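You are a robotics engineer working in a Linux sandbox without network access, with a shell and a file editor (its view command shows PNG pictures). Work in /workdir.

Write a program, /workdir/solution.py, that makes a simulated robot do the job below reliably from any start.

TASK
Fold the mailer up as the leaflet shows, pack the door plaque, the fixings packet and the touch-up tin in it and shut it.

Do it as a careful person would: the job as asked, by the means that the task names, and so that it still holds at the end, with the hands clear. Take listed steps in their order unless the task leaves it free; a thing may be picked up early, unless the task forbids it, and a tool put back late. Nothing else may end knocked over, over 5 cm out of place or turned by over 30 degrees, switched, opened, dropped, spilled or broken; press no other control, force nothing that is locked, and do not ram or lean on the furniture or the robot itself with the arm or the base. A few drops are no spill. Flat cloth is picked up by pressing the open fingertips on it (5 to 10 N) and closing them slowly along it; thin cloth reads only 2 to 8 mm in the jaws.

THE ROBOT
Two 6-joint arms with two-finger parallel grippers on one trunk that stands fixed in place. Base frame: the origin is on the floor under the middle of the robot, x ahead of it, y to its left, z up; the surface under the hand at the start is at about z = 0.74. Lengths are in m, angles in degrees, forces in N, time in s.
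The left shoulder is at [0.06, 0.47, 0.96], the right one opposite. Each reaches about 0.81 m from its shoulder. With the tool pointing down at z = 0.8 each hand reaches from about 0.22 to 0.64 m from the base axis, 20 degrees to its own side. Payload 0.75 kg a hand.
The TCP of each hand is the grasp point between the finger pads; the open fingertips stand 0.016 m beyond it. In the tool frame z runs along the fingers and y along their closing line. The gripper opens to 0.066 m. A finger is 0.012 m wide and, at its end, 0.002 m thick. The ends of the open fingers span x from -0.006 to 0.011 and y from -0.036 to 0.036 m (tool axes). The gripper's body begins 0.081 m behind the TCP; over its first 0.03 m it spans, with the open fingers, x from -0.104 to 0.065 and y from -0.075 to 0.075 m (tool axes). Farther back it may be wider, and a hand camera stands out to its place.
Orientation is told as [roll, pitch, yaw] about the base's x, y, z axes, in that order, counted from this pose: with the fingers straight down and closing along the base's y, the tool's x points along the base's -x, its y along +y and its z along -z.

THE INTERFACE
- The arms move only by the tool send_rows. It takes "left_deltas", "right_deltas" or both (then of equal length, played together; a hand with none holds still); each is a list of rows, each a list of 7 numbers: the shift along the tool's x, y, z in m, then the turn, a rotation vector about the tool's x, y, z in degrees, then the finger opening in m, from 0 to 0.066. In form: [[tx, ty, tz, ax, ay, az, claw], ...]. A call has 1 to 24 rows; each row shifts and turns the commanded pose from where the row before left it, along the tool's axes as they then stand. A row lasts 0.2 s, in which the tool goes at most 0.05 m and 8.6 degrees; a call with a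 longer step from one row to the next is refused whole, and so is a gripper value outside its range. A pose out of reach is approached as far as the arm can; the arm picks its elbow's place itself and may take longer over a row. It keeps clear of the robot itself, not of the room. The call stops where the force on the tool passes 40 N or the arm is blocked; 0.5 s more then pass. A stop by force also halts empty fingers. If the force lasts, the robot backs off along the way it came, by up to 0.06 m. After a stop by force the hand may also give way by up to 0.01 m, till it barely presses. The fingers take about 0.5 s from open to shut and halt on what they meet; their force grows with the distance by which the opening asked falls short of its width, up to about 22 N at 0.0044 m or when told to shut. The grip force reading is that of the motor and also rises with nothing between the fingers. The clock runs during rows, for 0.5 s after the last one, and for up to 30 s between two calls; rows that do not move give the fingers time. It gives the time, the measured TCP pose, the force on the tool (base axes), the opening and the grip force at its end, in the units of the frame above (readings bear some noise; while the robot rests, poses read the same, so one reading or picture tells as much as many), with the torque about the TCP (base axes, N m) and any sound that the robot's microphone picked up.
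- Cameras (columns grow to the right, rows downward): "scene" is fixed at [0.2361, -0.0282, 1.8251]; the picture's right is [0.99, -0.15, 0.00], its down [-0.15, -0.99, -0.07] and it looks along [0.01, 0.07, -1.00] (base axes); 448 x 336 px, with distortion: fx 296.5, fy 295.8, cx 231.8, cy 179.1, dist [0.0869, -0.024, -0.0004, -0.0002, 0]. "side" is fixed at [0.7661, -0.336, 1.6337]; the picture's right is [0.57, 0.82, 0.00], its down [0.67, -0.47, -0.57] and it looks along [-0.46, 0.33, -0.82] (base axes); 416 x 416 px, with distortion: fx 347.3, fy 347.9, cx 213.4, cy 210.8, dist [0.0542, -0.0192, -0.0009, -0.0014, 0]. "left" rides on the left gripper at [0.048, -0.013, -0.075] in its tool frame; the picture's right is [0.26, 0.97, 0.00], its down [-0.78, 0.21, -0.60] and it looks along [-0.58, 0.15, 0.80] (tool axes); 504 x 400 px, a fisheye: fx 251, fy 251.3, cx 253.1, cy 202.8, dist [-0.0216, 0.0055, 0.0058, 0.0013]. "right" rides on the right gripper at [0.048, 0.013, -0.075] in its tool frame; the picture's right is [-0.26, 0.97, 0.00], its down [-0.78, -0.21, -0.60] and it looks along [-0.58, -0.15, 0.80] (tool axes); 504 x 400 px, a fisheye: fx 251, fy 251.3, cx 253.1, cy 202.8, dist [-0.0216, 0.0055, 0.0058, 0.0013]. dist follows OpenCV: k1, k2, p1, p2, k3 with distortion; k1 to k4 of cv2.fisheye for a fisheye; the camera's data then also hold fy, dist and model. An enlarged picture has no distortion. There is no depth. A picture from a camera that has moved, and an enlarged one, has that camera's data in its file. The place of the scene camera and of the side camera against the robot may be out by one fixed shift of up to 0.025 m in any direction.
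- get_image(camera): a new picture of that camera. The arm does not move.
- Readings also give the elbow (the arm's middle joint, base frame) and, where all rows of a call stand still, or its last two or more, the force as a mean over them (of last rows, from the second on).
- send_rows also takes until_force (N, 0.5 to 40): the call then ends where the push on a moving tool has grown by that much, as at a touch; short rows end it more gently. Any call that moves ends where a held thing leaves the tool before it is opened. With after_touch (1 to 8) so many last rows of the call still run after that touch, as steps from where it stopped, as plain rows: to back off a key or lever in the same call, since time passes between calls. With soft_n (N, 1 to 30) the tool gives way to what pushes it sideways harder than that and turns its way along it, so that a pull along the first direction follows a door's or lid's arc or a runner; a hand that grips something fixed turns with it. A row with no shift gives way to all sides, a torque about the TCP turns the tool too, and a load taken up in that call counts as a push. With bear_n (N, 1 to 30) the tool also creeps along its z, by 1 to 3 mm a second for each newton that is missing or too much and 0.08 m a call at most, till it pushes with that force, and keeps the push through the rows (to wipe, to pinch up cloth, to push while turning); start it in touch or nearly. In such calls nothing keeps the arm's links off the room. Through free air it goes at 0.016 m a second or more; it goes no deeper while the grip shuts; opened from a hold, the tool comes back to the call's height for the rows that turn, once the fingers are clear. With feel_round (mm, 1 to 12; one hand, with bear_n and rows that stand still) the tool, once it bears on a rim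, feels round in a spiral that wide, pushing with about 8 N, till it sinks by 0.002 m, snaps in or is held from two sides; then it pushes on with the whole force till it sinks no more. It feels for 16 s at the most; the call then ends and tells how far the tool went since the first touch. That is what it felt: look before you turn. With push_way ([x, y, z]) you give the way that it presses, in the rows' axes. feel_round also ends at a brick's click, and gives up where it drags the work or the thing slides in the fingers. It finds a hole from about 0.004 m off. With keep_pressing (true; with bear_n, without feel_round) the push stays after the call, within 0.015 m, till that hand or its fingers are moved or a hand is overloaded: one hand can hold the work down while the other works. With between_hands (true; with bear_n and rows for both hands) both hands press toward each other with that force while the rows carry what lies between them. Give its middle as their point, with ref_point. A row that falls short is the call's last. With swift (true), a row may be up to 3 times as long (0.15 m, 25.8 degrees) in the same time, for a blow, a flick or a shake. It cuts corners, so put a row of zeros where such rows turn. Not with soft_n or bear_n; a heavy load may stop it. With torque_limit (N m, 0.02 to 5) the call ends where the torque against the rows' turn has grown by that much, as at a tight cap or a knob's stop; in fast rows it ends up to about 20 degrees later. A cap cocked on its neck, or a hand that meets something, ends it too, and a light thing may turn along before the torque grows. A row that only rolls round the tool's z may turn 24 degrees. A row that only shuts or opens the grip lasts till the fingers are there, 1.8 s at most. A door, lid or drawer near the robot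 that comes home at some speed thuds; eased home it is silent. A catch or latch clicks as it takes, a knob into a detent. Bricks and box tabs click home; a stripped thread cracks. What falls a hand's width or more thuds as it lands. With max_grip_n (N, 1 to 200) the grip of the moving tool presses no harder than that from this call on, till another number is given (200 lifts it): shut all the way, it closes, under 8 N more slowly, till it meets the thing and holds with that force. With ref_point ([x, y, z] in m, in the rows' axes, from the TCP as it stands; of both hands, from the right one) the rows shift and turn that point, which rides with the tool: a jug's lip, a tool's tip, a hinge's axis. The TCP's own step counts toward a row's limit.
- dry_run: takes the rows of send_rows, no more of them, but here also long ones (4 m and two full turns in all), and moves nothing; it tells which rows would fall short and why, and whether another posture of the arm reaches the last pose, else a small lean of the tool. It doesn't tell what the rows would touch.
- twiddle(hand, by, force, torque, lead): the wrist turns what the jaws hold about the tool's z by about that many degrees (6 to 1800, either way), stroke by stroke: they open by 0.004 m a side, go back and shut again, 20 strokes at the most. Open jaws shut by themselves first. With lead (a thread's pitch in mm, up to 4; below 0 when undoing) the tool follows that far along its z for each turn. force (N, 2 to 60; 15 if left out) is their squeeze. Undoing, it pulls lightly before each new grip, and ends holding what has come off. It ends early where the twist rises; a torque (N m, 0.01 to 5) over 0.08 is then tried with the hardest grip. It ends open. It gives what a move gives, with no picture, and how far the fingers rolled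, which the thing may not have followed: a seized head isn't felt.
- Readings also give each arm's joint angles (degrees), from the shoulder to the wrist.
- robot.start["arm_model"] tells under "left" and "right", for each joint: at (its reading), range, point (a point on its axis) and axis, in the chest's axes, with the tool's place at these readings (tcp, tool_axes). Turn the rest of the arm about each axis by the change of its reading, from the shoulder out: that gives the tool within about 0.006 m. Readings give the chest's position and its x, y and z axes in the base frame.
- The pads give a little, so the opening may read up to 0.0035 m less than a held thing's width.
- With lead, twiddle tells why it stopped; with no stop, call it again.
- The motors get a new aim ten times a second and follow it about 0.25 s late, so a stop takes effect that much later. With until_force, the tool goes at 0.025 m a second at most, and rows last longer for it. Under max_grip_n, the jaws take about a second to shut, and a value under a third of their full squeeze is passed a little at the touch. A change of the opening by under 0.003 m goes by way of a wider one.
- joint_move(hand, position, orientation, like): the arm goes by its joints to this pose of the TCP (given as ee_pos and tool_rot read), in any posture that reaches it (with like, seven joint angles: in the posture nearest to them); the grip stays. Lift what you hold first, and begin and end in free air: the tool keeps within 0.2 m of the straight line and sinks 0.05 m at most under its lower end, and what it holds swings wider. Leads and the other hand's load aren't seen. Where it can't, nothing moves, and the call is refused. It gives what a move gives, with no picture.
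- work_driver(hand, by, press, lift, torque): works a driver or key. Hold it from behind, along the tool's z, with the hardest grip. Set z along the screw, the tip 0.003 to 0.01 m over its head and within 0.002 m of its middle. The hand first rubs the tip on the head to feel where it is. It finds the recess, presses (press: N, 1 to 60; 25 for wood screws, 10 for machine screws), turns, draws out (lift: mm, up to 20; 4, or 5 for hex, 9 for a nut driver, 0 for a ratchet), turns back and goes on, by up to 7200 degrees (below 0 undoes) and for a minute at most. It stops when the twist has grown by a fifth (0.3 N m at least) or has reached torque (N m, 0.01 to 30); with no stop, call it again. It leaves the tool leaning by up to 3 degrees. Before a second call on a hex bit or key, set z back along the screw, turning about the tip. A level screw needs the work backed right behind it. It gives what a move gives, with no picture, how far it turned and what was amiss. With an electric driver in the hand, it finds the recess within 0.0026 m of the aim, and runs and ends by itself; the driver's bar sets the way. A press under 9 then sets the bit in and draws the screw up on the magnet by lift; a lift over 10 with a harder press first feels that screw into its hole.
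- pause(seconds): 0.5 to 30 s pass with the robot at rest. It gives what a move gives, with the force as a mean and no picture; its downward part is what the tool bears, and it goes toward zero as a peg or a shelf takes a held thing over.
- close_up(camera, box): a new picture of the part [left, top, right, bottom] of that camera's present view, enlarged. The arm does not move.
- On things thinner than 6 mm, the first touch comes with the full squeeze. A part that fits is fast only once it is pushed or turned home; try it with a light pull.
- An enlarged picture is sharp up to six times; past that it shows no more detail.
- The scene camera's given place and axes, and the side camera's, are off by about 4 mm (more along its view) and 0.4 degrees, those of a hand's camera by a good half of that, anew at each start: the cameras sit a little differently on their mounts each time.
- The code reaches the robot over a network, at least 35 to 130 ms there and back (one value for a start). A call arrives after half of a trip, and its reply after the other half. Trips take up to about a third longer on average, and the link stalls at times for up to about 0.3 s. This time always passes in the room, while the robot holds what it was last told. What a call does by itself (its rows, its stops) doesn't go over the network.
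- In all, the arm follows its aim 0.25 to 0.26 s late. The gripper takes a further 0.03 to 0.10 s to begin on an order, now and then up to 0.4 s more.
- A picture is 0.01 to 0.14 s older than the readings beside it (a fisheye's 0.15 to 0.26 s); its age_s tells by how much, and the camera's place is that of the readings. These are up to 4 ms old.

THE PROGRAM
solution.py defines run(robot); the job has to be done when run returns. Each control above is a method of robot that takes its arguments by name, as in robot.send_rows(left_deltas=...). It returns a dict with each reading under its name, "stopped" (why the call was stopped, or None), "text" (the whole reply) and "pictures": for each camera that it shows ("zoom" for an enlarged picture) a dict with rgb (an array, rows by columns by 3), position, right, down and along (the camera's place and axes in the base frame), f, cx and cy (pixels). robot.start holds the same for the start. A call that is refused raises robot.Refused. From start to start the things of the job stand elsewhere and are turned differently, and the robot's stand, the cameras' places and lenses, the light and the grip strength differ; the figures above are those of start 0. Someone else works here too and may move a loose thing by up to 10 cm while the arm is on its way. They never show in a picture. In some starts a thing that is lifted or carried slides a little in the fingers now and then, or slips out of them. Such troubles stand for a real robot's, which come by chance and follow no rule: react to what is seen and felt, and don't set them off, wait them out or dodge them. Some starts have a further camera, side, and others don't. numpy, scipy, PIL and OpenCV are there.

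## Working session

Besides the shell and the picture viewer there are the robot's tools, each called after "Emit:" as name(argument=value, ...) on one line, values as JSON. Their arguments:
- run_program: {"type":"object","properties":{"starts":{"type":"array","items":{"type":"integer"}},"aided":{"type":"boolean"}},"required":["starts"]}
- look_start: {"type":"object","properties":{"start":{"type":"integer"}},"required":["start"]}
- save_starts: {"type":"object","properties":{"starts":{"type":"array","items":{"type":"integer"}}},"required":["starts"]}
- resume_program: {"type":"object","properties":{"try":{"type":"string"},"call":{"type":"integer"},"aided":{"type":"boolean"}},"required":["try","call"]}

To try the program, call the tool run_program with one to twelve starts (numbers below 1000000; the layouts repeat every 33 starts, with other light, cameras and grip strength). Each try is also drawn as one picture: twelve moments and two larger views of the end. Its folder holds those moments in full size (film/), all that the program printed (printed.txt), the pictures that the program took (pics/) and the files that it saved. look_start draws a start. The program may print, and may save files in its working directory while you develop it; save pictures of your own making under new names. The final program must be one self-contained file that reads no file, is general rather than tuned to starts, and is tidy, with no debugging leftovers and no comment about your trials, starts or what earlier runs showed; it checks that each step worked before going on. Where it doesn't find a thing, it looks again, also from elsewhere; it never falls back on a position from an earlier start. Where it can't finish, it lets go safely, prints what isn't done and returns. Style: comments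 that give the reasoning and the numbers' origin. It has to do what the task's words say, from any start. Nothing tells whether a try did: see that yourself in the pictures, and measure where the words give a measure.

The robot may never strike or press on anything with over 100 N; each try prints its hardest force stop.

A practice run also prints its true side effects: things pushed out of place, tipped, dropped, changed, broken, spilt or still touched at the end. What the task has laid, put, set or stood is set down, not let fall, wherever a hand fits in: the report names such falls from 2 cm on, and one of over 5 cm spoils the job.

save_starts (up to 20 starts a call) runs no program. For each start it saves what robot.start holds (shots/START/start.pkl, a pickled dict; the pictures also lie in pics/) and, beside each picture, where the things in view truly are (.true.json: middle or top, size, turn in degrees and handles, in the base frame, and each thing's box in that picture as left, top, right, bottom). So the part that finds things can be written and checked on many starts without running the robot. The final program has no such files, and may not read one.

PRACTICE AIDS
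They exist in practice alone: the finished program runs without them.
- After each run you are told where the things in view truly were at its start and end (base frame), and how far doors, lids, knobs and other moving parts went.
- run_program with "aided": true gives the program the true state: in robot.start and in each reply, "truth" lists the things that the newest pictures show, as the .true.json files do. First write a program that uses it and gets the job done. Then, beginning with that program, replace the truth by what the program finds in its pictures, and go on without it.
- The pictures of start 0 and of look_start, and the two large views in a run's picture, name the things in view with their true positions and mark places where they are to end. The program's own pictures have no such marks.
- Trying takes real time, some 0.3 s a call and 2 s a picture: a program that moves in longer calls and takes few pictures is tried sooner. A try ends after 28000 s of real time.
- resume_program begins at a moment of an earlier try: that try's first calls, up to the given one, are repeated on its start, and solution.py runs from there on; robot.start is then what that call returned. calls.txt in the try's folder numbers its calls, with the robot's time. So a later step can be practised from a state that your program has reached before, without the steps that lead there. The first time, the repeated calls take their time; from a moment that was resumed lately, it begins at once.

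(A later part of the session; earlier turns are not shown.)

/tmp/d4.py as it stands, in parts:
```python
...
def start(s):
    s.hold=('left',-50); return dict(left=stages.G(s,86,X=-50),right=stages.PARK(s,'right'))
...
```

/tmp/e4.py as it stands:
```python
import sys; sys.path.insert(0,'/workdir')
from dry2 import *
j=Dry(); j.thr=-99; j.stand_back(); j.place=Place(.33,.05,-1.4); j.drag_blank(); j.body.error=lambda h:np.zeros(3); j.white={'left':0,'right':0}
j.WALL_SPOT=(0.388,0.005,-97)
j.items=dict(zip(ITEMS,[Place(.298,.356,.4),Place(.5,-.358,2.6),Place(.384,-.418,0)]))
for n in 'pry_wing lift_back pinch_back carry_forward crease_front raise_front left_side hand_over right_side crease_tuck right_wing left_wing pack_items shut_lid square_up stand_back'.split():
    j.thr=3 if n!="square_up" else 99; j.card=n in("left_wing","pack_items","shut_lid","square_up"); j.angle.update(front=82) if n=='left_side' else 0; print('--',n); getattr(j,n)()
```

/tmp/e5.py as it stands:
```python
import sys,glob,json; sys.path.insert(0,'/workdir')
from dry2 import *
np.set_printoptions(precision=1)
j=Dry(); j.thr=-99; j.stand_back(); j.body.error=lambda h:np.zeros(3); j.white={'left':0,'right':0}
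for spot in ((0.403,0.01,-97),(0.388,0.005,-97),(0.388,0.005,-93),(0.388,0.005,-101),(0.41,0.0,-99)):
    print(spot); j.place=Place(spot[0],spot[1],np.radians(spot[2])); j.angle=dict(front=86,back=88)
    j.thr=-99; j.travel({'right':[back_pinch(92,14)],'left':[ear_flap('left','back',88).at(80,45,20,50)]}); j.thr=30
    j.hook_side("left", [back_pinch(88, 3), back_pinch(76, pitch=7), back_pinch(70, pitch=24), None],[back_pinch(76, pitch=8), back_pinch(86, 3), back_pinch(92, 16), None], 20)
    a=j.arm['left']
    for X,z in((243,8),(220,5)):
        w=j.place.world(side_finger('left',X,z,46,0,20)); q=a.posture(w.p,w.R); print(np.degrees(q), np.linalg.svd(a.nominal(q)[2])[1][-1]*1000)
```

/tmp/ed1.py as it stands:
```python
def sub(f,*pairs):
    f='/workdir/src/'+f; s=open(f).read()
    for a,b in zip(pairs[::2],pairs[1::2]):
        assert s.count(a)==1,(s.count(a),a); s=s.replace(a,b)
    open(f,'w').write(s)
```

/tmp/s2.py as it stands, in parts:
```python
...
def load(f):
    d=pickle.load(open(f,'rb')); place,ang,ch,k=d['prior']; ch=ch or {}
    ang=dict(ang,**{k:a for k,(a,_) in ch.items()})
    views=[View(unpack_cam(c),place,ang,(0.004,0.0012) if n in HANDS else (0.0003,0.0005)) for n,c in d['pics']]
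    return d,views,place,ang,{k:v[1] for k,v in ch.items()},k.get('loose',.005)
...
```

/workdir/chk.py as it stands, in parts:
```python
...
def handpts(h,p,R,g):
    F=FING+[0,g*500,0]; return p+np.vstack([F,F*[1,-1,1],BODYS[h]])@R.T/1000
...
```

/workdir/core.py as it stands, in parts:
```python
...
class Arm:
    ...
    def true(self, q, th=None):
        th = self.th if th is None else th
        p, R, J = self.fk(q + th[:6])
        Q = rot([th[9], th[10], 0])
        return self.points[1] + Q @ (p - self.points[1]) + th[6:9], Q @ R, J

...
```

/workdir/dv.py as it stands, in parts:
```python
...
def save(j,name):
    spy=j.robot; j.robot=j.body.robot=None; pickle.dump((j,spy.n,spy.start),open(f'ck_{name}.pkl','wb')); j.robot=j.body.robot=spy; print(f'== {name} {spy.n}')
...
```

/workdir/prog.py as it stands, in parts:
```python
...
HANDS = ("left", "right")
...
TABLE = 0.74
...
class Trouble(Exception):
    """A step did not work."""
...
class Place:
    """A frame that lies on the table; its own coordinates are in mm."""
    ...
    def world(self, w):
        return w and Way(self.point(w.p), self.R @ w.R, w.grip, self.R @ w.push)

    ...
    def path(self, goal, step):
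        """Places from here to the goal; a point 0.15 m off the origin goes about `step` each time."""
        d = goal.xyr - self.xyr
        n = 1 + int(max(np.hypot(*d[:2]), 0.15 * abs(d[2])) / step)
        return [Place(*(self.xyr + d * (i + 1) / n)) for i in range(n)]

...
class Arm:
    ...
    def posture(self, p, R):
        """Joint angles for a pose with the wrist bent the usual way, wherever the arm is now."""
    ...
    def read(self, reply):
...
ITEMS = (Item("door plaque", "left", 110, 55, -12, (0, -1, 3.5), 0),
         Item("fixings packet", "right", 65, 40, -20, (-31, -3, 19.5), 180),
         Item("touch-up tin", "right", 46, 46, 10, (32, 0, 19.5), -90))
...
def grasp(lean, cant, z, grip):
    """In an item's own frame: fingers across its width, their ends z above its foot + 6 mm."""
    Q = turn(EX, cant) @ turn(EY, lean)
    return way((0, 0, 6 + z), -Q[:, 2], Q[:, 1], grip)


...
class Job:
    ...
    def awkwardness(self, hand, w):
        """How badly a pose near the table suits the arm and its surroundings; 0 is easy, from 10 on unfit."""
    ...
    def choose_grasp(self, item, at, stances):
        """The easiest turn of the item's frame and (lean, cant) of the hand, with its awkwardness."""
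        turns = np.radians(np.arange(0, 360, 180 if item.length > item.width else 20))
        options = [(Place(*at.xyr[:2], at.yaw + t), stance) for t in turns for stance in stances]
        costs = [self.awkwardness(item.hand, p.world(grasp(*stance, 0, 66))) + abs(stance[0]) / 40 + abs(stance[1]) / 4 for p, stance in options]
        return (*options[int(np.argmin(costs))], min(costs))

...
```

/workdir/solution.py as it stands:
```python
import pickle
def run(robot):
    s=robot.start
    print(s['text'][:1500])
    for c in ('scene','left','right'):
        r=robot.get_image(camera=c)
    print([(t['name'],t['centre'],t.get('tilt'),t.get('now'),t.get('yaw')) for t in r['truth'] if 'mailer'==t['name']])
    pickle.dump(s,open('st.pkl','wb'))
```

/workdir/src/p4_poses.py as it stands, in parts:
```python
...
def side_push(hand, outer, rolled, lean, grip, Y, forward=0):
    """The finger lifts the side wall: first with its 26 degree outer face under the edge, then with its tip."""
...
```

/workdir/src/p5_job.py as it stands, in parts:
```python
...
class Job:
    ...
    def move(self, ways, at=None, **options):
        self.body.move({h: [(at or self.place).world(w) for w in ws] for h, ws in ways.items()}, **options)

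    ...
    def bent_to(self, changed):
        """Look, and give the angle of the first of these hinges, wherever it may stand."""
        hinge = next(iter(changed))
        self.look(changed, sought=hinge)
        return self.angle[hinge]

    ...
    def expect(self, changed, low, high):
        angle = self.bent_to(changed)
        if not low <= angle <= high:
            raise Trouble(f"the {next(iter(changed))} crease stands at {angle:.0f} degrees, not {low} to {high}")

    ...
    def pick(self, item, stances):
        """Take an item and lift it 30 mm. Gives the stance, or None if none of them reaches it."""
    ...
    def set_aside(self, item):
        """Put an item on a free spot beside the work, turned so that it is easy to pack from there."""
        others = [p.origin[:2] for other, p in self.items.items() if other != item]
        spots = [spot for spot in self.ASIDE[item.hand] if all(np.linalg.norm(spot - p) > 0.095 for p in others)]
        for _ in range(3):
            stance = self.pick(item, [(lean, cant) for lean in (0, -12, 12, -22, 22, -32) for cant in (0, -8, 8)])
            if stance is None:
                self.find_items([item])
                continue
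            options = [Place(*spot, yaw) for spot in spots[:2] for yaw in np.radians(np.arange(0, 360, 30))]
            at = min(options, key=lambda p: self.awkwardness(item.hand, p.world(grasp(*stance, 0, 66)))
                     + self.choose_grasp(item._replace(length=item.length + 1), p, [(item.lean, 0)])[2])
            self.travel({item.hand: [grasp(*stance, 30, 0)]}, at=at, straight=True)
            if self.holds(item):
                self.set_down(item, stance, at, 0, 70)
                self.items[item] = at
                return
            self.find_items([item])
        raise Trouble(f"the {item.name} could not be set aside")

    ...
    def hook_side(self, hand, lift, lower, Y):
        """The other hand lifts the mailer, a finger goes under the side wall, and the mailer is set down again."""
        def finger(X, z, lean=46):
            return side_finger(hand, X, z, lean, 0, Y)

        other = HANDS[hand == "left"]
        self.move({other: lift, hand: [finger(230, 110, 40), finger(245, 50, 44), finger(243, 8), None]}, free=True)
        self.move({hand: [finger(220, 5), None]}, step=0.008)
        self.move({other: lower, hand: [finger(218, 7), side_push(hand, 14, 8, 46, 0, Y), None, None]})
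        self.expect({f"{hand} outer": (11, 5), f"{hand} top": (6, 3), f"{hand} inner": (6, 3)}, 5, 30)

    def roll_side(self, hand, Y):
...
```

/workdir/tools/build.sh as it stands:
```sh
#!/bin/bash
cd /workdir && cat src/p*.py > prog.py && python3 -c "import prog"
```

Emit:
resume_program(try="121_start1020", call=195, aided=true)

```text
start 1020: the program ran to its end; ended at 301 s after 3 calls; force stops 2, the hardest at 40 N; side effects: mailer back is still touched; mailer lid is still touched; mailer right dust is still touched; mailer right back ear is still touched; picture: runs/123_start1020/film.png
truly, at the start (base frame, m): mailer middle [0.356, -0.012, 0.741], turned -80.0 degrees; door plaque middle [0.379, 0.424, 0.748], turned 151.0 degrees; mailer inside top [0.36, -0.011, 0.743], turned -80.0 degrees; fixings packet middle [0.566, -0.167, 0.748], turned -155.0 degrees; touch-up tin middle [0.46, -0.358, 0.748], turned 175.0 degrees; mailer left back ear middle [0.421, 0.115, 0.741], turned to 0.0 degrees (shut 90.0, open 0.0); mailer left wall top middle [0.329, 0.148, 0.741], turned to 0.0 degrees (shut 90.0, open 0.0); mailer left outer wall middle [0.335, 0.113, 0.741], turned to -0.0 degrees (shut 90.0, open 0.0); mailer left inner wall middle [0.323, 0.183, 0.741], turned to 0.0 degrees (shut 90.0, open 0.0); mailer left lid wing middle [0.507, 0.122, 0.741], turned to 0.0 degrees (shut 90.0, open 0.0); mailer back wall middle [0.442, 0.003, 0.741], turned to -0.0 degrees (shut 90.0, open 0.0); mailer left front ear middle [0.253, 0.086, 0.741], turned to -0.0 degrees (shut 90.0, open 0.0); mailer lid middle [0.525, 0.017, 0.741], turned to -0.0 degrees (shut 90.0, open 0.0); mailer right inner wall middle [0.39, -0.206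, 0.741], turned to 0.0 degrees (shut 90.0, open 0.0); mailer front wall middle [0.271, -0.026, 0.741], turned to 0.0 degrees (shut 90.0, open 0.0); mailer right wall top middle [0.384, -0.171, 0.741], turned to 0.0 degrees (shut 90.0, open 0.0)
truly, at the end (base frame, m): mailer middle [0.394, 0.004, 0.765], turned -95.0 degrees; door plaque middle [0.305, 0.354, 0.748], turned -119.0 degrees; mailer inside top [0.397, 0.004, 0.767], turned -95.0 degrees; fixings packet middle [0.393, -0.438, 0.748], turned -120.0 degrees; touch-up tin middle [0.503, -0.36, 0.748], turned 152.0 degrees; mailer right back ear middle [0.446, -0.115, 0.811], turned to 0.3 degrees (shut 90.0, open 0.0); mailer right lid wing middle [0.482, -0.111, 0.89], turned to 3.5 degrees (shut 90.0, open 0.0); mailer left inner wall middle [0.409, 0.201, 0.769], turned to 0.4 degrees (shut 90.0, open 0.0); mailer left wall top middle [0.407, 0.166, 0.767], turned to 1.0 degrees (shut 90.0, open 0.0); mailer back wall middle [0.456, -0.001, 0.814], turned to 47.5 degrees (shut 90.0, open 0.0); mailer lid middle [0.492, -0.005, 0.891], turned to -6.0 degrees (shut 90.0, open 0.0); mailer right outer wall middle [0.384, -0.121, 0.763], turned to 0.8 degrees (shut 90.0, open 0.0); mailer left outer wall middle [0.404, 0.13, 0.767], turned to -0.0 degrees (shut 90.0, open 0.0); mailer right wall top middle [0.381, -0.157, 0.763], turned to 0.2 degrees (shut 90.0, open 0.0); mailer right inner wall middle [0.378, -0.192, 0.763], turned to -0.1 degrees (shut 90.0, open 0.0); mailer right front ear middle [0.316, -0.102, 0.769], turned to -18.4 degrees (shut 90.0, open 0.0)
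truly, parts that move: mailer left back ear turns from 90 (shut) to 0 (open) degrees: 0 at the start, 0 to 161.8 on the way, 92.1 at the end; mailer left wall top turns from 90 (shut) to 0 (open) degrees: 0 at the start, 0 to 1.2 on the way, 1 at the end; mailer left outer wall turns from 90 (shut) to 0 (open) degrees: -0 at the start, -1.6 to 2.4 on the way, -0 at the end; mailer left inner wall turns from 90 (shut) to 0 (open) degrees: 0 at the start, -0.1 to 0.5 on the way, 0.4 at the end; mailer left lid wing turns from 90 (shut) to 0 (open) degrees: 0 at the start, 0 to 0.4 on the way, 0.3 at the end; mailer back wall turns from 90 (shut) to 0 (open) degrees: -0 at the start, -0.1 to 91.7 on the way, 47.5 at the end; mailer left front ear turns from 90 (shut) to 0 (open) degrees: -0 at the start, -43.4 to 164.5 on the way, 92.3 at the end; mailer lid turns from 90 (shut) to 0 (open) degrees: -0 at the start, -6 to 9 on the way, -6 at the end
time: 300.6
left_ee_pos: [0.4475, 0.2394, 0.7476]
left_tool_rot: [-44.7, -2.9, -8.2]
left_wrist_force: [2.3, -0.9, 2.8]
left_torque: [-0.23, 0.21, -0.02]
left_opening: 0.0001
left_gripper_force: 0.1
left_joint angles: [12.7, 42.5, 0.0, 104.4, 65.9, 49.9, -49.0]
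left_elbow: [0.3009, 0.414, 1.1382]
right_ee_pos: [0.4632, -0.0967, 0.8457]
right_tool_rot: [-36.0, 51.0, -124.1]
right_wrist_force: [-3.1, -1.5, 1.2]
right_torque: [-0.34, -0.17, -0.19]
right_opening: 0.0021
right_gripper_force: 32.6
right_joint angles: [25.3, 42.5, 0.0, 87.7, 74.4, 59.2, 84.0]
right_elbow: [0.2847, -0.3657, 1.1385]
left joints allow a turn about the tool's z of: [120.0, -220.0]
chest position: [0.0, -0.0002, 0.96]
chest axes: [[1.0, -0.0001, 0.0], [0.0001, 1.0, 0.0], [0.0, 0.0, 1.0]]
stops so far: 2, the hardest at 40 N
stopped in row 4 (left hand): the force on the tool passed its limit at 40 N (the readings are from after the stop); the commanded pose is now the measured one
[('mailer', [0.394, 0.004, 0.765], 21, None, -95.0)]
```

```bash
cd /workdir; ls runs/123_start1020/pics | tail -12; python3 - <<'E'
from PIL import Image
import glob
fs=sorted(glob.glob('runs/123_start1020/pics/*.png'))[-3:]
im=Image.new('RGB',(1680,560))
for i,f in enumerate(fs): im.paste(Image.open(f).convert('RGB').resize((560,440)),(560*i,0))
im.save('view/b.png'); print(fs)
E
grep -h "^  left\|^gauge" runs/11[0-5]_*/log.txt | head -40
```

```text
231_scene.json
231_scene.png
232_left.json
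232_left.png
233_right.json
233_right.png
['runs/123_start1020/pics/231_scene.png', 'runs/123_start1020/pics/232_left.png', 'runs/123_start1020/pics/233_right.png']
gauge [ 3.4 -1.2 -0.1] scene [ 0.2 -0.2 -0.2  3.2 -1.2  7. ]
  left [ 0.  -0.  -0.7 -1.3 -1.3 -0.5] [-6.6 -5.4 -3.1]
gauge [-4.  -1.4  0.3] scene [ 0.  -0.3 -0.2 -6.1  1.9 10.2]
  left [-1.2 -0.2 -0.   2.7  2.1  2.8] [-1.7 -2.3 -0.3]
gauge [5.4 2.2 0.1] scene [-0.2 -0.2 -0.1 -1.6  0.5 -0.9]
  left [-1.6  0.  -0.   3.4  0.3 -1.4] [ 0.8 -0.3  1.2]
gauge [ 1.4 -0.2  0. ] scene [-0.  -0.1 -0.1 -3.  -2.2  6.6]
  left [ 0.4  0.1 -0.1 -1.6 -0.8  5.4] [-3.5 -3.5  0.7]
gauge [ 1.  -0.5 -0. ] scene [-0.  -0.4  0.1 -4.9  2.7  6.6]
  left [ 1.6  0.5 -1.  -4.5  1.4  2.6] [ 1. -5. -0.]
gauge [ 4.2 -2.8 -0. ] scene [ 0.1 -0.1 -0.2 -8.7 -0.  -0. ]
  left [-2.6 -0.7  0.6  7.9 -1.3  1. ] [1.1 0.5 1.5]
gauge [ 2.6 -1.9  0. ] scene [-0.  -0.   0.  -8.2  3.4  3.2]
  left [ 0.1 -0.1  0.  -0.1  0.6  5.6] [ 4.1 -3.3  1.9]
gauge [ 2.7 -0.1 -0. ] scene [ 0.  -0.4 -0.2  4.2  5.4  7.9]
  left [-0.4 -0.  -0.4  1.4 -1.7  0.7] [-5.9 -0.8 -1.1]
gauge [3.2 2.3 0.1] scene [ 0.  -0.3  0.1  5.3  4.3  5.2]
  left [ 1.   0.1  0.1 -4.2 -1.5  0.8] [-2.9 -5.   0.7]
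gauge [ 4.   2.  -0.2] scene [-0.1 -0.4 -0.2 -2.6  1.9  5.1]
  left [-0.1 -0.3  0.5  0.6 -4.9  1.6] [-9.3  1.3  0.3]
gauge [-1.4  0.3 -0.2] scene [ 0.1 -0.3  0.  -4.2 -3.7  9.5]
  left [ 0.6  0.   0.4 -2.4  0.2 -4.8] [ 0.1 -4.1  1.8]
gauge [ 1.7 -2.  -0.3] scene [ 0.3 -0.4 -0.1  3.1 -4.4 10.6]
  left [-0.7  0.4 -0.6  1.7 -1.7 -1.8] [-6.9 -3.5  0.3]
gauge [ 0.3  0.  -0.2] scene [-0.4 -0.2 -0.   0.7  5.8 14.4]
  left [-0.1  0.2 -0.3 -0.  -0.1 -1. ] [-0.9 -1.3 -0.9]
gauge [-1.3  0.5 -0.2] scene [-0.4 -0.   0.2 -8.5  1.8  2.3]
  left [ 0.3  0.1 -0.1 -0.1  1.8 -2.4] [ 6.7  1.4 -0.1]
gauge [-1.6 -0.8  0.1] scene [ 0.1 -0.2 -0.  -2.6 -2.5  3.7]
  left [-0.8 -0.1 -0.3  2.7  1.4 -1.9] [ 1.5  0.4 -0.3]
gauge [0.8 0.8 0.3] scene [-0.   0.  -0.2  4.   1.  -0.1]
  left [-0.8 -0.3  0.2  1.5 -0.5 -2.5] [-4.7 -1.1 -0.1]
gauge [-3.8 -2.   0.2] scene [ 0.1 -0.3 -0.  -3.9  2.3 10.1]
  left [ 0.1  0.2 -0.5 -0.1  2.5  2.2] [ 1.2 -3.4  0.5]
gauge [-3.5  1.6  0. ] scene [  0.2  -0.1   0.  -16.7   6.5  11.5]
  left [ 0.2 -0.3  0.4 -0.8  1.1 -2. ] [ 0.9 -0.8 -2. ]
gauge [-0.1 -0.5 -0.2] scene [  0.2  -0.1  -0.  -11.7  -4.    7.9]
  left [-1.  -0.2  0.2  3.8 -0.9 -0.7] [-1.   2.6  2.3]
gauge [-0.  -1.6 -0.2] scene [ 0.2 -0.2 -0.  -6.3 -0.6  1.5]
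  left [-0.7 -0.1 -0.   2.8 -0.4 -0. ] [-0.6 -0.4  0.2]
```

View /workdir/view/b.png

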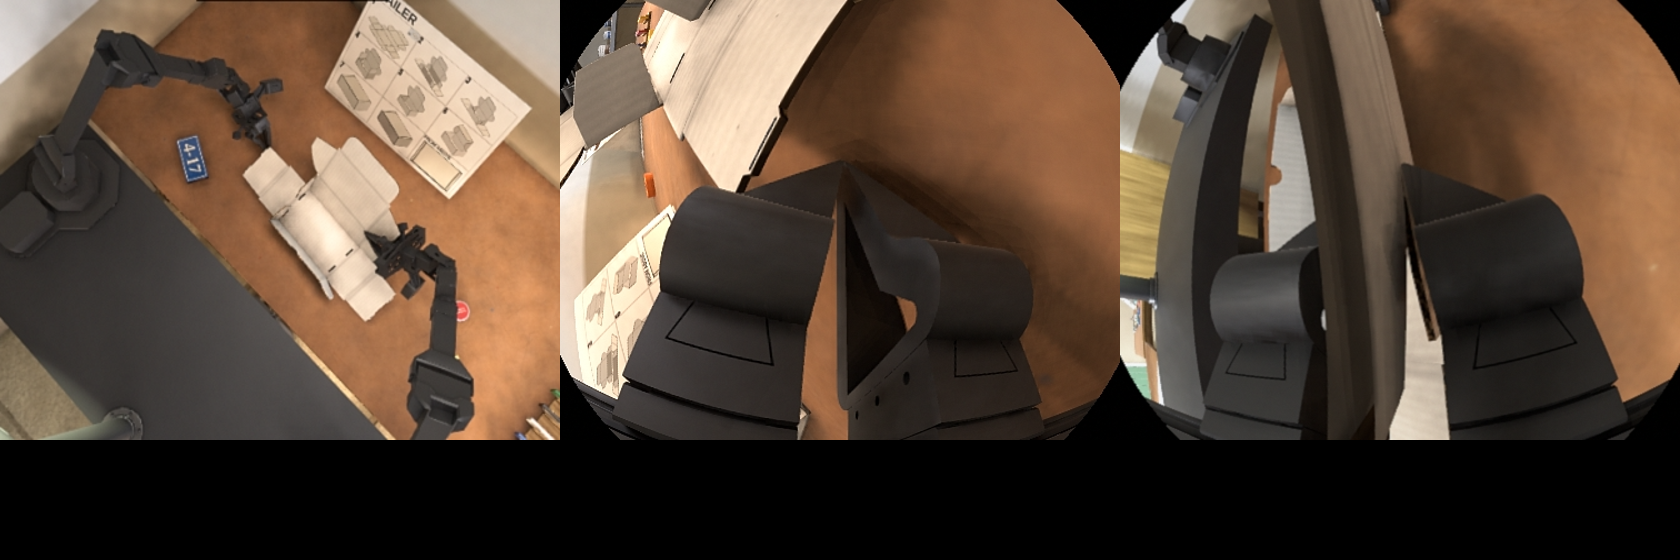

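```bash
cd /workdir; grep -h ">>" runs/11[0-5]_*/log.txt | grep -v heard | sed -E 's/ +>> ([a-z_]+):([0-9]+) [0-9.]+ \[.(stopped in row [0-9]+ \((left|right)[^:]*: )?(.{0,30}).*/\1 \4 \5/' | sort | uniq -c | sort -rn | head -30
cat > /tmp/aw2.py <<'E'
import sys,pickle,numpy as np
sys.path.insert(0,'/workdir')
from prog import *
np.set_printoptions(precision=0,suppress=True)
st=pickle.load(open('/workdir/shots/1012/start.pkl','rb'))
class R: start=st
j=Job(R); print(np.degrees(j.arm['right'].limits).T)
for hand in HANDS:
  a=j.arm[hand]
  for xy in ((0.597,-0.042),(0.62,-0.04)):
    for lean,cant in((0,0),(22,0),(32,0),(32,-8),(42,0),(-32,0)):
        best=None
        for t in range(0,360,20):
            w=Place(*xy,np.radians(t)).world(grasp(lean,cant,0,66)); q=a.posture(w.p,w.R)
            if q is None: continue
            m=min((q-a.limits[:,0]).min(),(a.limits[:,1]-q).min())
            if best is None or m>best[0]: best=(m,t,q,j.awkwardness(hand,w))
        print(hand,xy,lean,cant,best and (round(np.degrees(best[0]),1),best[1],np.degrees(best[2]),round(best[3],1)))
E
python3 /tmp/aw2.py; grep -h "up tin\|FAILED\|set_aside" runs/110_start22/log.txt runs/115_start121/log.txt | head -20; python3 - <<'E'
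import json,glob
o=[]
for f in glob.glob('/workdir/shots/*/pics/000_scene.true.json'):
    n=int(f.split('/')[3]); T=json.load(open(f)); T=T if isinstance(T,list) else T.get('things',T)
    for t in T:
        if t['name'] in('touch-up tin','fixings packet','door plaque'):
            x,y=t['centre'][:2]; s=1 if t['name']=='door plaque' else -1
            o.append((round(((x-.06)**2+(y-s*.47)**2)**.5,3),n%33,t['name'][:5],x,y))
print(sorted(set(o))[::-1][:14])
E
```

```text
     42 roll_side right the held thing left the tool; 
     24 click_side left the force on the tool passed i
     22 roll_side left the held thing left the tool; 
     13 tuck_in left the force on the tool passed i
      7 fold_ear left the force on the tool passed i
      4 pry_wing left the force on the tool passed i
      4 fold_ear left the held thing left the tool; 
      2 raise_front left the force on the tool passed i
      2 drag_blank  right hand out of reach, appro
      2 crease_tuck right the held thing left the tool; 
      2 click_side right the force on the tool passed i
      1 set_aside left the held thing left the tool; 
      1 pick left the force on the tool passed i
      1 pack right the held thing left the tool; 
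      1 pack right the force on the tool passed i
      1 fold_wing left the held thing left the tool; 
      1 drag_blank left the force on the tool passed i
[[-175. -104.    2. -175. -105. -175.]
 [ 175.   70.  178.  175.  126.  175.]]
left (0.597, -0.042) 0 0 None
left (0.597, -0.042) 22 0 None
left (0.597, -0.042) 32 0 None
left (0.597, -0.042) 32 -8 None
left (0.597, -0.042) 42 0 (np.float64(-5.0), 140, array([  45.,   75.,   30.,   -5.,   34., -172.]), inf)
left (0.597, -0.042) -32 0 None
left (0.62, -0.04) 0 0 None
left (0.62, -0.04) 22 0 None
left (0.62, -0.04) 32 0 None
left (0.62, -0.04) 32 -8 None
left (0.62, -0.04) 42 0 None
left (0.62, -0.04) -32 0 None
right (0.597, -0.042) 0 0 None
right (0.597, -0.042) 22 0 (np.float64(-5.0), 220, array([ 38.,  75.,  22.,   1.,  61., 178.]), inf)
right (0.597, -0.042) 32 0 (np.float64(5.3), 200, array([  42.,   65.,   46.,  -18.,   41., -147.]), inf)
right (0.597, -0.042) 32 -8 (np.float64(7.6), 200, array([  40.,   62.,   51.,   -7.,   34., -153.]), np.float64(3.9))
right (0.597, -0.042) 42 0 (np.float64(9.4), 200, array([  43.,   61.,   60.,  -39.,   25., -126.]), np.float64(1.0))
right (0.597, -0.042) -32 0 (np.float64(6.3), 40, array([38., 64., 47.,  2., 37., -3.]), inf)
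right (0.62, -0.04) 0 0 None
right (0.62, -0.04) 22 0 None
right (0.62, -0.04) 32 0 (np.float64(-0.6), 220, array([ 37.,  69.,  37.,   2.,  42., 176.]), inf)
right (0.62, -0.04) 32 -8 (np.float64(1.7), 200, array([  39.,   68.,   39.,   -5.,   40., -156.]), inf)
right (0.62, -0.04) 42 0 (np.float64(5.1), 200, array([  42.,   65.,   50.,  -32.,   28., -135.]), inf)
right (0.62, -0.04) -32 0 (np.float64(-1.0), 40, array([37., 71., 33.,  2., 44., -4.]), inf)
#5 up tin scene [602,-42,0] 0.75 [1.9 1.5 0. ]
#8 up tin right [609,-36,10] 0.74 [8.9 7.5 0. ]
#48 up tin right [380,-426,2] 0.75 [-0.6  3.2  0. ]
FAILED Trouble('the lid does not stay shut')
#5 up tin scene [598,-42,2] 0.81 [0.4 0.7 0. ]
#10 up tin right None 0.00 
#11 up tin scene [517,-53,-2] 0.82 [0.5 1.8 0. ]
#12 up tin right [519,-51,1] 0.80 [2.  3.3 0. ]
#59 up tin right [387,-440,1] 0.78 [0.8 3.2 0. ]
[(0.687, 22, 'touch', 0.597, -0.042), (0.589, 30, 'fixin', 0.566, -0.168), (0.579, 23, 'touch', 0.584, -0.224), (0.576, 14, 'fixin', 0.541, -0.153), (0.571, 11, 'fixin', 0.593, -0.265), (0.568, 20, 'touch', 0.585, -0.254), (0.567, 17, 'fixin', 0.558, -0.198), (0.565, 32, 'touch', 0.615, -0.366), (0.555, 1, 'fixin', 0.599, -0.337), (0.548, 32, 'fixin', 0.576, -0.285), (0.548, 15, 'fixin', 0.551, -0.226), (0.542, 3, 'fixin', 0.566, -0.276), (0.54, 25, 'touch', 0.537, -0.217), (0.54, 4, 'door ', 0.577, 0.314)]
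```

```bash
cd /workdir; cat > /tmp/aw3.py <<'E'
import sys,pickle,numpy as np,time
sys.path.insert(0,'/workdir')
from dry2 import *
st=pickle.load(open('/workdir/shots/1012/start.pkl','rb'))
class R: start=st
j=Job(R); tin=ITEMS[2]; a=j.arm['right']
for lean in (-32,-38,-42,-46,32,38,42):
    for cant in (0,8):
        w=Place(.5,-.3,0).world(grasp(lean,cant,0,66)); W=chk.handpts('right',w.p,w.R,w.grip); d=(W-w.p)@w.R[:,2]
        print(lean,cant,'body',round((W[d<-.04][:,2].min()-TABLE)*1000),'tips',round((W[:,2].min()-TABLE)*1000,1),end=' | ')
    print()
for xy in ((0.597,-0.042),(0.607,-0.035),(0.617,-0.03),(0.63,-0.03)):
    at=Place(*xy,0); print(xy)
    for lean in (-32,-38,-42,-46,32,38):
        print('  ',lean,[(lambda r:(round(np.degrees(r[0].yaw)),round(float(r[2]),1)))(j.choose_grasp(tin,at,[(lean,c)])) for c in (0,-8,8)])
E
python3 /tmp/aw3.py; grep -h -B1 -A3 "pry_wing.*stopped\|drag_blank.*force on" runs/11[0-5]_*/log.txt | cut -c1-170 | head -40
```

```text
-32 0 body 41 tips 3.5 | -32 8 body 36 tips -1.4 | 
-38 0 body 31 tips 3.1 | -38 8 body 31 tips -1.8 | 
-42 0 body 24 tips 2.9 | -42 8 body 24 tips -2.0 | 
-46 0 body 17 tips 2.6 | -46 8 body 17 tips -2.2 | 
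32 0 body 34 tips 3.5 | 32 8 body 31 tips -1.4 | 
38 0 body 19 tips 3.1 | 38 8 body 16 tips -1.8 | 
42 0 body 9 tips 2.9 | 42 8 body 6 tips -2.0 | 
(0.597, -0.042)
   -32 [(0, inf), (0, inf), (0, inf)]
   -38 [(40, 1.0), (40, 3.0), (20, 3.1)]
   -42 [(20, 1.3), (40, 4.3), (20, 3.8)]
   -46 [(20, 1.5), (20, 3.5), (20, 6.3)]
   32 [(0, inf), (200, 6.7), (240, 10.5)]
   38 [(200, 2.8), (200, 5.2), (240, 8.0)]
(0.607, -0.035)
   -32 [(0, inf), (0, inf), (0, inf)]
   -38 [(0, inf), (0, inf), (0, inf)]
   -42 [(40, 2.8), (40, 3.1), (20, 3.3)]
   -46 [(20, 1.4), (40, 6.6), (20, 5.2)]
   32 [(0, inf), (0, inf), (0, inf)]
   38 [(0, inf), (200, 5.8), (0, inf)]
(0.617, -0.03)
   -32 [(0, inf), (0, inf), (0, inf)]
   -38 [(0, inf), (0, inf), (0, inf)]
   -42 [(0, inf), (0, inf), (0, inf)]
   -46 [(40, 7.3), (40, 6.0), (0, inf)]
   32 [(0, inf), (0, inf), (0, inf)]
   38 [(0, inf), (0, inf), (0, inf)]
(0.63, -0.03)
   -32 [(0, inf), (0, inf), (0, inf)]
   -38 [(0, inf), (0, inf), (0, inf)]
   -42 [(0, inf), (0, inf), (0, inf)]
   -46 [(0, inf), (0, inf), (0, inf)]
   32 [(0, inf), (0, inf), (0, inf)]
   38 [(0, inf), (0, inf), (0, inf)]
#16 pry_wing:1438 114s moved[1,0,0] err[0.1 0.5 0.1]  sh0.96/194
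   >> pry_wing:1441 121.1 ['stopped in row 9 (left hand): the force on the tool passed its limit at 40 N (the readings are from after the ']
#17 pry_wing:1447 128s moved[-4,-2,1] err[ 0.   0.5 -0. ] Rw=0(+0) sh0.98/191
#18 pry_wing:1447 136s moved[0,-1,0] err[-0.1  0.6 -0. ] Rw=11(+1) sh0.97/186
== pry_wing 103
--
#11 pry_wing:1438 96s moved[1,1,0] err[-0.6 -0.4  0. ]  sh0.88/168
   >> pry_wing:1441 102.4 ['stopped in row 9 (left hand): the force on the tool passed its limit at 40 N (the readings are from after the ']
#12 pry_wing:1447 110s moved[-2,1,1] err[-0.4 -0.3 -0. ] Rw=10(-0) sh0.89/168
== pry_wing 83
    lift_back:1456 116s L[56.6 43.1 31.8] e[2,5,20] g0.3 F[9,11,0] R[108.6 205.   30.6] e[0,2,-1] g40.0 F[14,-14,4] Rw=10.1 back=-0 Rbe=0.1 tuck=0.1 lid=0 front=0 Rfe=0 L
--
#10 pry_wing:1438 86s moved[0,1,0] err[ 0.5  0.  -0. ]  sh0.95/177
   >> pry_wing:1441 93.5 ['stopped in row 9 (left hand): the force on the tool passed its limit at 40 N (the readings are from after the ']
#11 pry_wing:1447 101s moved[-2,0,1] err[ 0.5 -0.  -0. ] Rw=7(-0) sh0.97/165
== pry_wing 72
    lift_back:1456 108s L[54.7 45.3 34.5] e[1,7,22] g0.1 F[4,7,2] R[108.3 203.9  31.4] e[0,1,0] g40.2 F[12,-14,4] Rw=6.7 back=-0.1 Rbe=0 tuck=0.3 lid=0 front=0 Rfe=0 Lbe=
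--
#16 pry_wing:1438 132s moved[1,1,0] err[-0.4  0.2  0. ]  sh0.93/200
   >> pry_wing:1441 138.6 ['stopped in row 9 (left hand): the force on the tool passed its limit at 40 N (the readings are from after the ']
#17 pry_wing:1447 146s moved[-2,-4,0] err[-0.4  0.2  0. ] Rw=0(-0) sh0.97/193
#18 pry_wing:1447 154s moved[0,0,0] err[-0.2  0.   0.1] Rw=0(+0) sh0.97/191
#19 pry_wing:1447 161s moved[1,0,0] err[-0.3  0.2  0. ] Rw=2(-0) sh0.96/194
--
#14 drag_blank:1475 110s moved[1,0,0] err[-0.4  0.   0. ]  sh0.99/124
   >> drag_blank:1480 113.4 ['stopped in row 3 (left hand): the force on the tool passed its limit at 40 N (the readings are from after the ']
#15 drag_blank:1483 115s moved[5,25,13] err[-0.6  0.3  0. ]  sh0.98/124
#16 drag_blank:1475 117s moved[1,0,0] err[-0.5  0.2  0.1]  sh0.99/125
#17 drag_blank:1483 124s moved[2,14,7] err[-0.8  0.2 -0. ]  sh0.99/125
```

```bash
cd /workdir; python3 - <<'E'
exec(open('/tmp/ed1.py').read())
sub('p5_job.py',
'''            stance = self.pick(item, [(lean, cant) for lean in (0, -12, 12, -22, 22, -32) for cant in (0, -8, 8)])
''','''            # Leaning lengthens the reach; at -44 degrees the hand's camera is still 20 mm above the table.
            stance = self.pick(item, [(lean, cant) for lean in (0, -12, 12, -22, 22, -32, -38, -44) for cant in (0, -8, 8)])
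''',
'''        self.move({other: lift, hand: [finger(230, 110, 40), finger(245, 50, 44), finger(243, 8), None]}, free=True)
        self.move({hand: [finger(220, 5), None]}, step=0.008)
        self.move({other: lower, hand: [finger(218, 7), side_push(hand, 14, 8, 46, 0, Y), None, None]})
        self.expect({f"{hand} outer": (11, 5), f"{hand} top": (6, 3), f"{hand} inner": (6, 3)}, 5, 30)
''','''        for z in (9, 13, 7):        # the lifted edge is about 24 mm above the table
            with suppress(Blocked):     # a brush with the table is enough for a stop
                self.move({other: lift, hand: [finger(230, 110, 40), finger(245, 50, 44), finger(243, z + 3), None]}, free=True)
                self.move({hand: [finger(220, z), None]}, step=0.008)
            with suppress(Blocked):
                self.move({other: lower, hand: [finger(218, z + 2), side_push(hand, 14, 8, 46, 0, Y), None, None]})
            if 5 <= self.bent_to({f"{hand} outer": (11, 5), f"{hand} top": (6, 3), f"{hand} inner": (6, 3)}) <= 30:
                return
            self.move({hand: [finger(250, 45)]})
        raise Trouble(f"the finger does not get under the {hand} side wall")
''')
E
tools/build.sh; python3 /tmp/e5.py | head -5; sed -i 's/j.thr=3 if n!="square_up" else 99/j.thr=int(sys.argv[1]) if len(sys.argv)>1 else 3/' /tmp/e4.py; python3 /tmp/e4.py 9 | grep -E "force|table|^--" | sed -E 's/ (L|R)(shoulder|elbow|wrist|roll|stand|leaf)[^ ]*//g' | cut -c1-120; grep -n "def side_push" -A14 src/p4_poses.py
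```

```text
(0.403, 0.01, -97)
hook_side:1690 n=20 Rforce=12@16 Ltable=15@18 Lforce=15@0 Rtable=20@13
hook_side:1691 n=4 Ltable=12@2 Lforce=16@2
hook_side:1693 n=10 Ltable=13@0 Rforce=14@2 Rtable=19@3 Lforce=22@0
[  9.2  42.2 102.3  62.1  54.4 -44.5] 154.69610427376193
-- pry_wing
pry_wing:1529 n=11 Lforce=-7@8
pry_wing:1533 n=9 Lforce=-3@7
pry_wing:1536 n=4 Rforce=7@2
-- lift_back
lift_back:1548 n=24 Lforce=-3@16 Rforce=5@22
lift_back:1553 n=2 Rforce=5@0
lift_back:1555 n=8 Rforce=6@5
lift_back:1556 n=27 Rforce=8@2
lift_back:1557 n=13 Rforce=6@10
-- pinch_back
pinch_back:1565 n=18 Rforce=8@0
pinch_back:1568 n=7 Rtable=3@5
pinch_back:1569 n=20 Rtable=3@19
-- carry_forward
carry_forward:1580 n=17 Lforce=9@7
carry_forward:1581 n=10 Rtable=5@8
-- crease_front
crease_front:1591 n=24 Rtable=9@0
crease_front:1594 n=16 Rtable=5@10
-- raise_front
raise_front:1604 n=9 Lforce=7@5
raise_front:1607 n=18 Lforce=7@0
-- left_side
roll_side:1707 n=11 Lforce=7@3
-- hand_over
-- right_side
fold_ear:1657 n=5 Rtable=9@4
roll_side:1707 n=11 Rforce=7@3
-- crease_tuck
crease_tuck:1794 n=25 Rforce=9@12
-- right_wing
-- left_wing
-- pack_items
pack:1480 n=12 Lforce=3@11 Ltuck=5@11
pack:1484 n=10 LwingL=0@3 Lforce=6@0
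pack:1480 n=12 Rforce=3@11 Rtuck=7@11 RwingR=9@7
pack:1484 n=10 RwingR=0@4 Rforce=6@0
pack:1480 n=12 Rforce=6@11
pack:1484 n=10 Rforce=8@0
-- shut_lid
tuck_in:1877 n=18 Rforce=4@17
tuck_in:1879 n=2 Rforce=0@1
tuck_in:1882 n=6 Ltuck=0@1 Llid=0@4 Rforce=0@0 Rlid=5@4 Rback=5@4 RwingR=7@4 Lforce=8@4
tuck_in:1887 n=3 Llid=0@0 Ltuck=0@0 Lforce=5@1
tuck_in:1887 n=3 Llid=0@0 Ltuck=0@0 Lforce=5@0
tuck_in:1893 n=7 Llid=0@0 Ltuck=0@0 Lforce=5@3
tuck_in:1896 n=6 Lforce=-1@3 Llid=0@0 Ltuck=0@0 Rforce=2@3 Rlid=6@0 Rback=6@0 RwingR=8@0
tuck_in:1898 n=6 Llid=0@0 Ltuck=0@0 Lforce=1@0
tuck_in:1900 n=10 Llid=0@0 Ltuck=0@0 Lforce=2@0 Rforce=4@2
-- square_up
square_up:1916 n=15 Rforce=4@14
square_up:1918 n=4 Rforce=2@3
square_up:1920 n=14 Rforce=-0@5 Lfront=0@4 Rback=0@4 Rlid=0@5 RwingR=5@5 RtopR=8@5 RouterR=9@5
square_up:1922 n=8 Lfront=0@0 Rback=0@0 Rlid=0@0 Rforce=1@2 RwingR=6@0
-- stand_back
189:def side_push(hand, outer, rolled, lean, grip, Y, forward=0):
190-    """The finger lifts the side wall: first with its 26 degree outer face under the edge, then with its tip."""
191-    face = 116 - lean
192-    if outer + rolled < face:
193-        edge, force = side_chain(outer, rolled, 65)
194-        tip = edge - [32 * cos(face) + 1, 32 * sin(face)]
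195-    else:
196-        tip, force = side_chain(outer, rolled, 33)
197-    return side_finger(hand, *tip, lean, grip, Y, forward, force)
198-
199-
200-def side_roll(hand, rolled, r, lean):
201-    """The inner finger rolls the inner wall down while the outer finger backs the upright outer wall."""
202-    tip, force = side_chain(90, rolled, r)
203-    return side_finger(hand, *tip, lean, (95.3 - tip[0]) / cos(lean), -19, 17, (0, min(force[1], 0)))
```

```bash
cd /workdir; tools/build.sh && cp prog.py solution.py && cp solution.py /tmp/solution_124.py; python3 -m pyflakes solution.py 2>&1 | head
```

```text
python3.13: No module named pyflakes
```

Emit:
run_program(starts=[1045,1053,1034,1024,1025,1026,1027,1028,1029,1030,1031,1032])

```text
start 1045: the program ran to its end; ended at 732 s after 438 calls; force stops 1, the hardest at 49 N; side effects: none; picture: runs/124_start1045/film.png
truly, at the start (base frame, m): mailer middle [0.39, 0.137, 0.742], turned -88.0 degrees; door plaque middle [0.461, 0.417, 0.748], turned 144.0 degrees; mailer inside top [0.394, 0.137, 0.743], turned -88.0 degrees; fixings packet middle [0.317, -0.137, 0.748], turned -17.0 degrees; touch-up tin middle [0.597, -0.042, 0.748], turned 175.0 degrees; mailer right front ear middle [0.308, 0.021, 0.742], turned to -0.0 degrees (shut 90.0, open 0.0); mailer right wall top middle [0.395, -0.024, 0.742], turned to 0.0 degrees (shut 90.0, open 0.0); mailer right inner wall middle [0.396, -0.06, 0.741], turned to 0.0 degrees (shut 90.0, open 0.0); mailer right outer wall middle [0.394, 0.011, 0.742], turned to -0.0 degrees (shut 90.0, open 0.0); mailer front wall middle [0.304, 0.135, 0.742], turned to 0.0 degrees (shut 90.0, open 0.0); mailer right back ear middle [0.479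, 0.026, 0.742], turned to -0.0 degrees (shut 90.0, open 0.0); mailer back wall middle [0.477, 0.14, 0.742], turned to 0.0 degrees (shut 90.0, open 0.0); mailer left outer wall middle [0.386, 0.263, 0.742], turned to 0.0 degrees (shut 90.0, open 0.0); mailer left front ear middle [0.302, 0.248, 0.742], turned to -0.0 degrees (shut 90.0, open 0.0); mailer left wall top middle [0.385, 0.299, 0.742], turned to 0.0 degrees (shut 90.0, open 0.0); mailer right lid wing middle [0.565, 0.037, 0.742], turned to -0.0 degrees (shut 90.0, open 0.0)
truly, at the end (base frame, m): mailer middle [0.362, 0.0, 0.741], turned -90.0 degrees; door plaque middle [0.364, 0.004, 0.751], turned 90.0 degrees; fixings packet middle [0.362, 0.032, 0.767], turned 88.0 degrees; touch-up tin middle [0.362, -0.036, 0.767], turned 35.0 degrees; mailer right wall top middle [0.362, -0.091, 0.807], turned to 80.1 degrees (shut 90.0, open 0.0); mailer left wall top middle [0.362, 0.09, 0.807], turned to 87.6 degrees (shut 90.0, open 0.0); mailer left front ear middle [0.333, 0.09, 0.772], turned to 89.5 degrees (shut 90.0, open 0.0); mailer right outer wall middle [0.362, -0.094, 0.774], turned to 89.7 degrees (shut 90.0, open 0.0); mailer left outer wall middle [0.362, 0.093, 0.774], turned to 89.6 degrees (shut 90.0, open 0.0); mailer right inner wall middle [0.362, -0.087, 0.776], turned to 99.2 degrees (shut 90.0, open 0.0); mailer left inner wall middle [0.362, 0.086, 0.775], turned to 91.7 degrees (shut 90.0, open 0.0); name slat middle [0.31, -0.64, 0.761], turned -90.0 degrees; mailer right lid wing middle [0.365, -0.081, 0.78], turned to 94.5 degrees (shut 90.0, open 0.0); mailer left lid wing middle [0.365, 0.08, 0.78], turned to 93.0 degrees (shut 90.0, open 0.0); mailer right back ear middle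 [0.392, -0.091, 0.773], turned to 89.5 degrees (shut 90.0, open 0.0); mailer left back ear middle [0.392, 0.09, 0.773], turned to 89.5 degrees (shut 90.0, open 0.0)
truly, parts that move: mailer right front ear turns from 90 (shut) to 0 (open) degrees: -0 at the start, -28.5 to 158.5 on the way, 89.5 at the end; mailer right wall top turns from 90 (shut) to 0 (open) degrees: 0 at the start, 0 to 89.2 on the way, 80.1 at the end; mailer right inner wall turns from 90 (shut) to 0 (open) degrees: 0 at the start, 0 to 110.6 on the way, 99.2 at the end; mailer right outer wall turns from 90 (shut) to 0 (open) degrees: -0 at the start, -0 to 90.4 on the way, 89.7 at the end; mailer front wall turns from 90 (shut) to 0 (open) degrees: 0 at the start, 0 to 148.9 on the way, 91.2 at the end; mailer right back ear turns from 90 (shut) to 0 (open) degrees: -0 at the start, -2.5 to 157.7 on the way, 89.5 at the end; mailer back wall turns from 90 (shut) to 0 (open) degrees: 0 at the start, -0.1 to 90.2 on the way, 89.3 at the end; mailer left outer wall turns from 90 (shut) to 0 (open) degrees: 0 at the start, -0.1 to 90.4 on the way, 89.6 at the end
The mailer is folded, packed and shut.

start 1053: the program ran to its end; ended at 716 s after 431 calls; force stops 0; side effects: none; picture: runs/124_start1053/film.png
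truly, at the start (base frame, m): mailer middle [0.356, -0.012, 0.741], turned -80.0 degrees; door plaque middle [0.379, 0.424, 0.748], turned 151.0 degrees; mailer inside top [0.36, -0.011, 0.743], turned -80.0 degrees; fixings packet middle [0.566, -0.168, 0.748], turned -155.0 degrees; touch-up tin middle [0.46, -0.358, 0.748], turned 175.0 degrees; mailer left wall top middle [0.329, 0.148, 0.741], turned to 0.0 degrees (shut 90.0, open 0.0); mailer left outer wall middle [0.335, 0.113, 0.741], turned to -0.0 degrees (shut 90.0, open 0.0); mailer left inner wall middle [0.323, 0.183, 0.741], turned to 0.0 degrees (shut 90.0, open 0.0); mailer left front ear middle [0.253, 0.086, 0.741], turned to -0.0 degrees (shut 90.0, open 0.0); mailer left back ear middle [0.421, 0.115, 0.741], turned to 0.0 degrees (shut 90.0, open 0.0); mailer right inner wall middle [0.39, -0.206, 0.741], turned to 0.0 degrees (shut 90.0, open 0.0); mailer right wall top middle [0.384, -0.171, 0.741], turned to 0.0 degrees (shut 90.0, open 0.0); mailer right outer wall middle [0.378, -0.136, 0.741], turned to -0.0 degrees (shut 90.0, open 0.0); mailer right front ear middle [0.292, -0.138, 0.741], turned to -0.0 degrees (shut 90.0, open 0.0); mailer right back ear middle [0.459, -0.109, 0.741], turned to 0.0 degrees (shut 90.0, open 0.0); mailer front wall middle [0.271, -0.026, 0.741], turned to 0.0 degrees (shut 90.0, open 0.0)
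truly, at the end (base frame, m): mailer middle [0.37, 0.001, 0.741], turned -89.0 degrees; door plaque middle [0.368, 0.003, 0.751], turned 91.0 degrees; mailer inside top [0.374, 0.001, 0.743], turned -89.0 degrees; fixings packet middle [0.365, 0.035, 0.767], turned -90.0 degrees; touch-up tin middle [0.372, -0.036, 0.767], turned -45.0 degrees; mailer left wall top middle [0.368, 0.091, 0.807], turned to 84.2 degrees (shut 90.0, open 0.0); mailer right wall top middle [0.371, -0.089, 0.807], turned to 83.0 degrees (shut 90.0, open 0.0); mailer left front ear middle [0.339, 0.091, 0.772], turned to 89.5 degrees (shut 90.0, open 0.0); mailer left outer wall middle [0.368, 0.095, 0.774], turned to 89.6 degrees (shut 90.0, open 0.0); mailer right front ear middle [0.342, -0.089, 0.772], turned to 89.5 degrees (shut 90.0, open 0.0); mailer left inner wall middle [0.368, 0.088, 0.775], turned to 95.1 degrees (shut 90.0, open 0.0); mailer left lid wing middle [0.372, 0.081, 0.78], turned to 94.6 degrees (shut 90.0, open 0.0); mailer right outer wall middle [0.371, -0.092, 0.774], turned to 89.6 degrees (shut 90.0, open 0.0); mailer right inner wall middle [0.371, -0.085, 0.775], turned to 96.3 degrees (shut 90.0, open 0.0); mailer left back ear middle [0.399, 0.092, 0.773], turned to 89.5 degrees (shut 90.0, open 0.0); mailer right lid wing middle [0.374, -0.08, 0.78], turned to 92.4 degrees (shut 90.0, open 0.0)
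truly, parts that move: mailer left wall top turns from 90 (shut) to 0 (open) degrees: 0 at the start, 0 to 99.1 on the way, 84.2 at the end; mailer left outer wall turns from 90 (shut) to 0 (open) degrees: -0 at the start, -0 to 90.3 on the way, 89.6 at the end; mailer left inner wall turns from 90 (shut) to 0 (open) degrees: 0 at the start, 0 to 100.3 on the way, 95.1 at the end; mailer left front ear turns from 90 (shut) to 0 (open) degrees: -0 at the start, -33.9 to 157.8 on the way, 89.5 at the end; mailer left back ear turns from 90 (shut) to 0 (open) degrees: 0 at the start, 0 to 155.8 on the way, 89.5 at the end; mailer right inner wall turns from 90 (shut) to 0 (open) degrees: 0 at the start, -0.1 to 109.1 on the way, 96.3 at the end; mailer right wall top turns from 90 (shut) to 0 (open) degrees: 0 at the start, 0 to 87.1 on the way, 83 at the end; mailer right outer wall turns from 90 (shut) to 0 (open) degrees: -0 at the start, -0 to 90.5 on the way, 89.6 at the end
The mailer is folded, packed and shut.

start 1034: the program ran to its end; ended at 705 s after 440 calls; force stops 1, the hardest at 48 N; side effects: none; picture: runs/124_start1034/film.png
truly, at the start (base frame, m): mailer middle [0.345, -0.019, 0.741], turned -53.0 degrees; door plaque middle [0.494, 0.315, 0.748], turned 75.0 degrees; mailer inside top [0.348, -0.017, 0.743], turned -53.0 degrees; fixings packet middle [0.593, -0.265, 0.748], turned -158.0 degrees; touch-up tin middle [0.377, -0.338, 0.748], turned -39.0 degrees; mailer left back ear middle [0.344, 0.123, 0.741], turned to 0.0 degrees (shut 90.0, open 0.0); mailer right front ear middle [0.346, -0.162, 0.741], turned to -0.0 degrees (shut 90.0, open 0.0); mailer left outer wall middle [0.268, 0.081, 0.741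], turned to -0.0 degrees (shut 90.0, open 0.0); mailer left wall top middle [0.247, 0.109, 0.741], turned to 0.0 degrees (shut 90.0, open 0.0); mailer back wall middle [0.414, 0.033, 0.741], turned to -0.0 degrees (shut 90.0, open 0.0); mailer left lid wing middle [0.417, 0.169, 0.741], turned to 0.0 degrees (shut 90.0, open 0.0); mailer left inner wall middle [0.225, 0.137, 0.741], turned to 0.0 degrees (shut 90.0, open 0.0); mailer right wall top middle [0.443, -0.148, 0.741], turned to 0.0 degrees (shut 90.0, open 0.0); mailer right inner wall middle [0.464, -0.176, 0.741], turned to 0.0 degrees (shut 90.0, open 0.0); mailer right outer wall middle [0.421, -0.12, 0.741], turned to -0.0 degrees (shut 90.0, open 0.0); mailer lid middle [0.481, 0.084, 0.741], turned to -0.0 degrees (shut 90.0, open 0.0)
truly, at the end (base frame, m): mailer middle [0.364, 0.008, 0.741], turned -88.0 degrees; door plaque middle [0.367, 0.008, 0.751], turned 93.0 degrees; mailer inside top [0.368, 0.008, 0.743], turned -88.0 degrees; fixings packet middle [0.365, 0.04, 0.767], turned -89.0 degrees; touch-up tin middle [0.364, -0.027, 0.767], turned 120.0 degrees; mailer left wall top middle [0.361, 0.098, 0.807], turned to 88.0 degrees (shut 90.0, open 0.0); mailer right wall top middle [0.367, -0.082, 0.807], turned to 82.1 degrees (shut 90.0, open 0.0); mailer left front ear middle [0.332, 0.097, 0.772], turned to 89.5 degrees (shut 90.0, open 0.0); mailer left outer wall middle [0.361, 0.102, 0.774], turned to 89.6 degrees (shut 90.0, open 0.0); mailer left inner wall middle [0.361, 0.095, 0.775], turned to 91.4 degrees (shut 90.0, open 0.0); mailer left lid wing middle [0.365, 0.089, 0.78], turned to 93.2 degrees (shut 90.0, open 0.0); mailer right front ear middle [0.338, -0.083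, 0.772], turned to 89.5 degrees (shut 90.0, open 0.0); mailer right outer wall middle [0.367, -0.085, 0.774], turned to 89.6 degrees (shut 90.0, open 0.0); mailer left back ear middle [0.392, 0.099, 0.773], turned to 89.5 degrees (shut 90.0, open 0.0); mailer right inner wall middle [0.367, -0.078, 0.775], turned to 97.2 degrees (shut 90.0, open 0.0); mailer right lid wing middle [0.37, -0.073, 0.78], turned to 92.4 degrees (shut 90.0, open 0.0)
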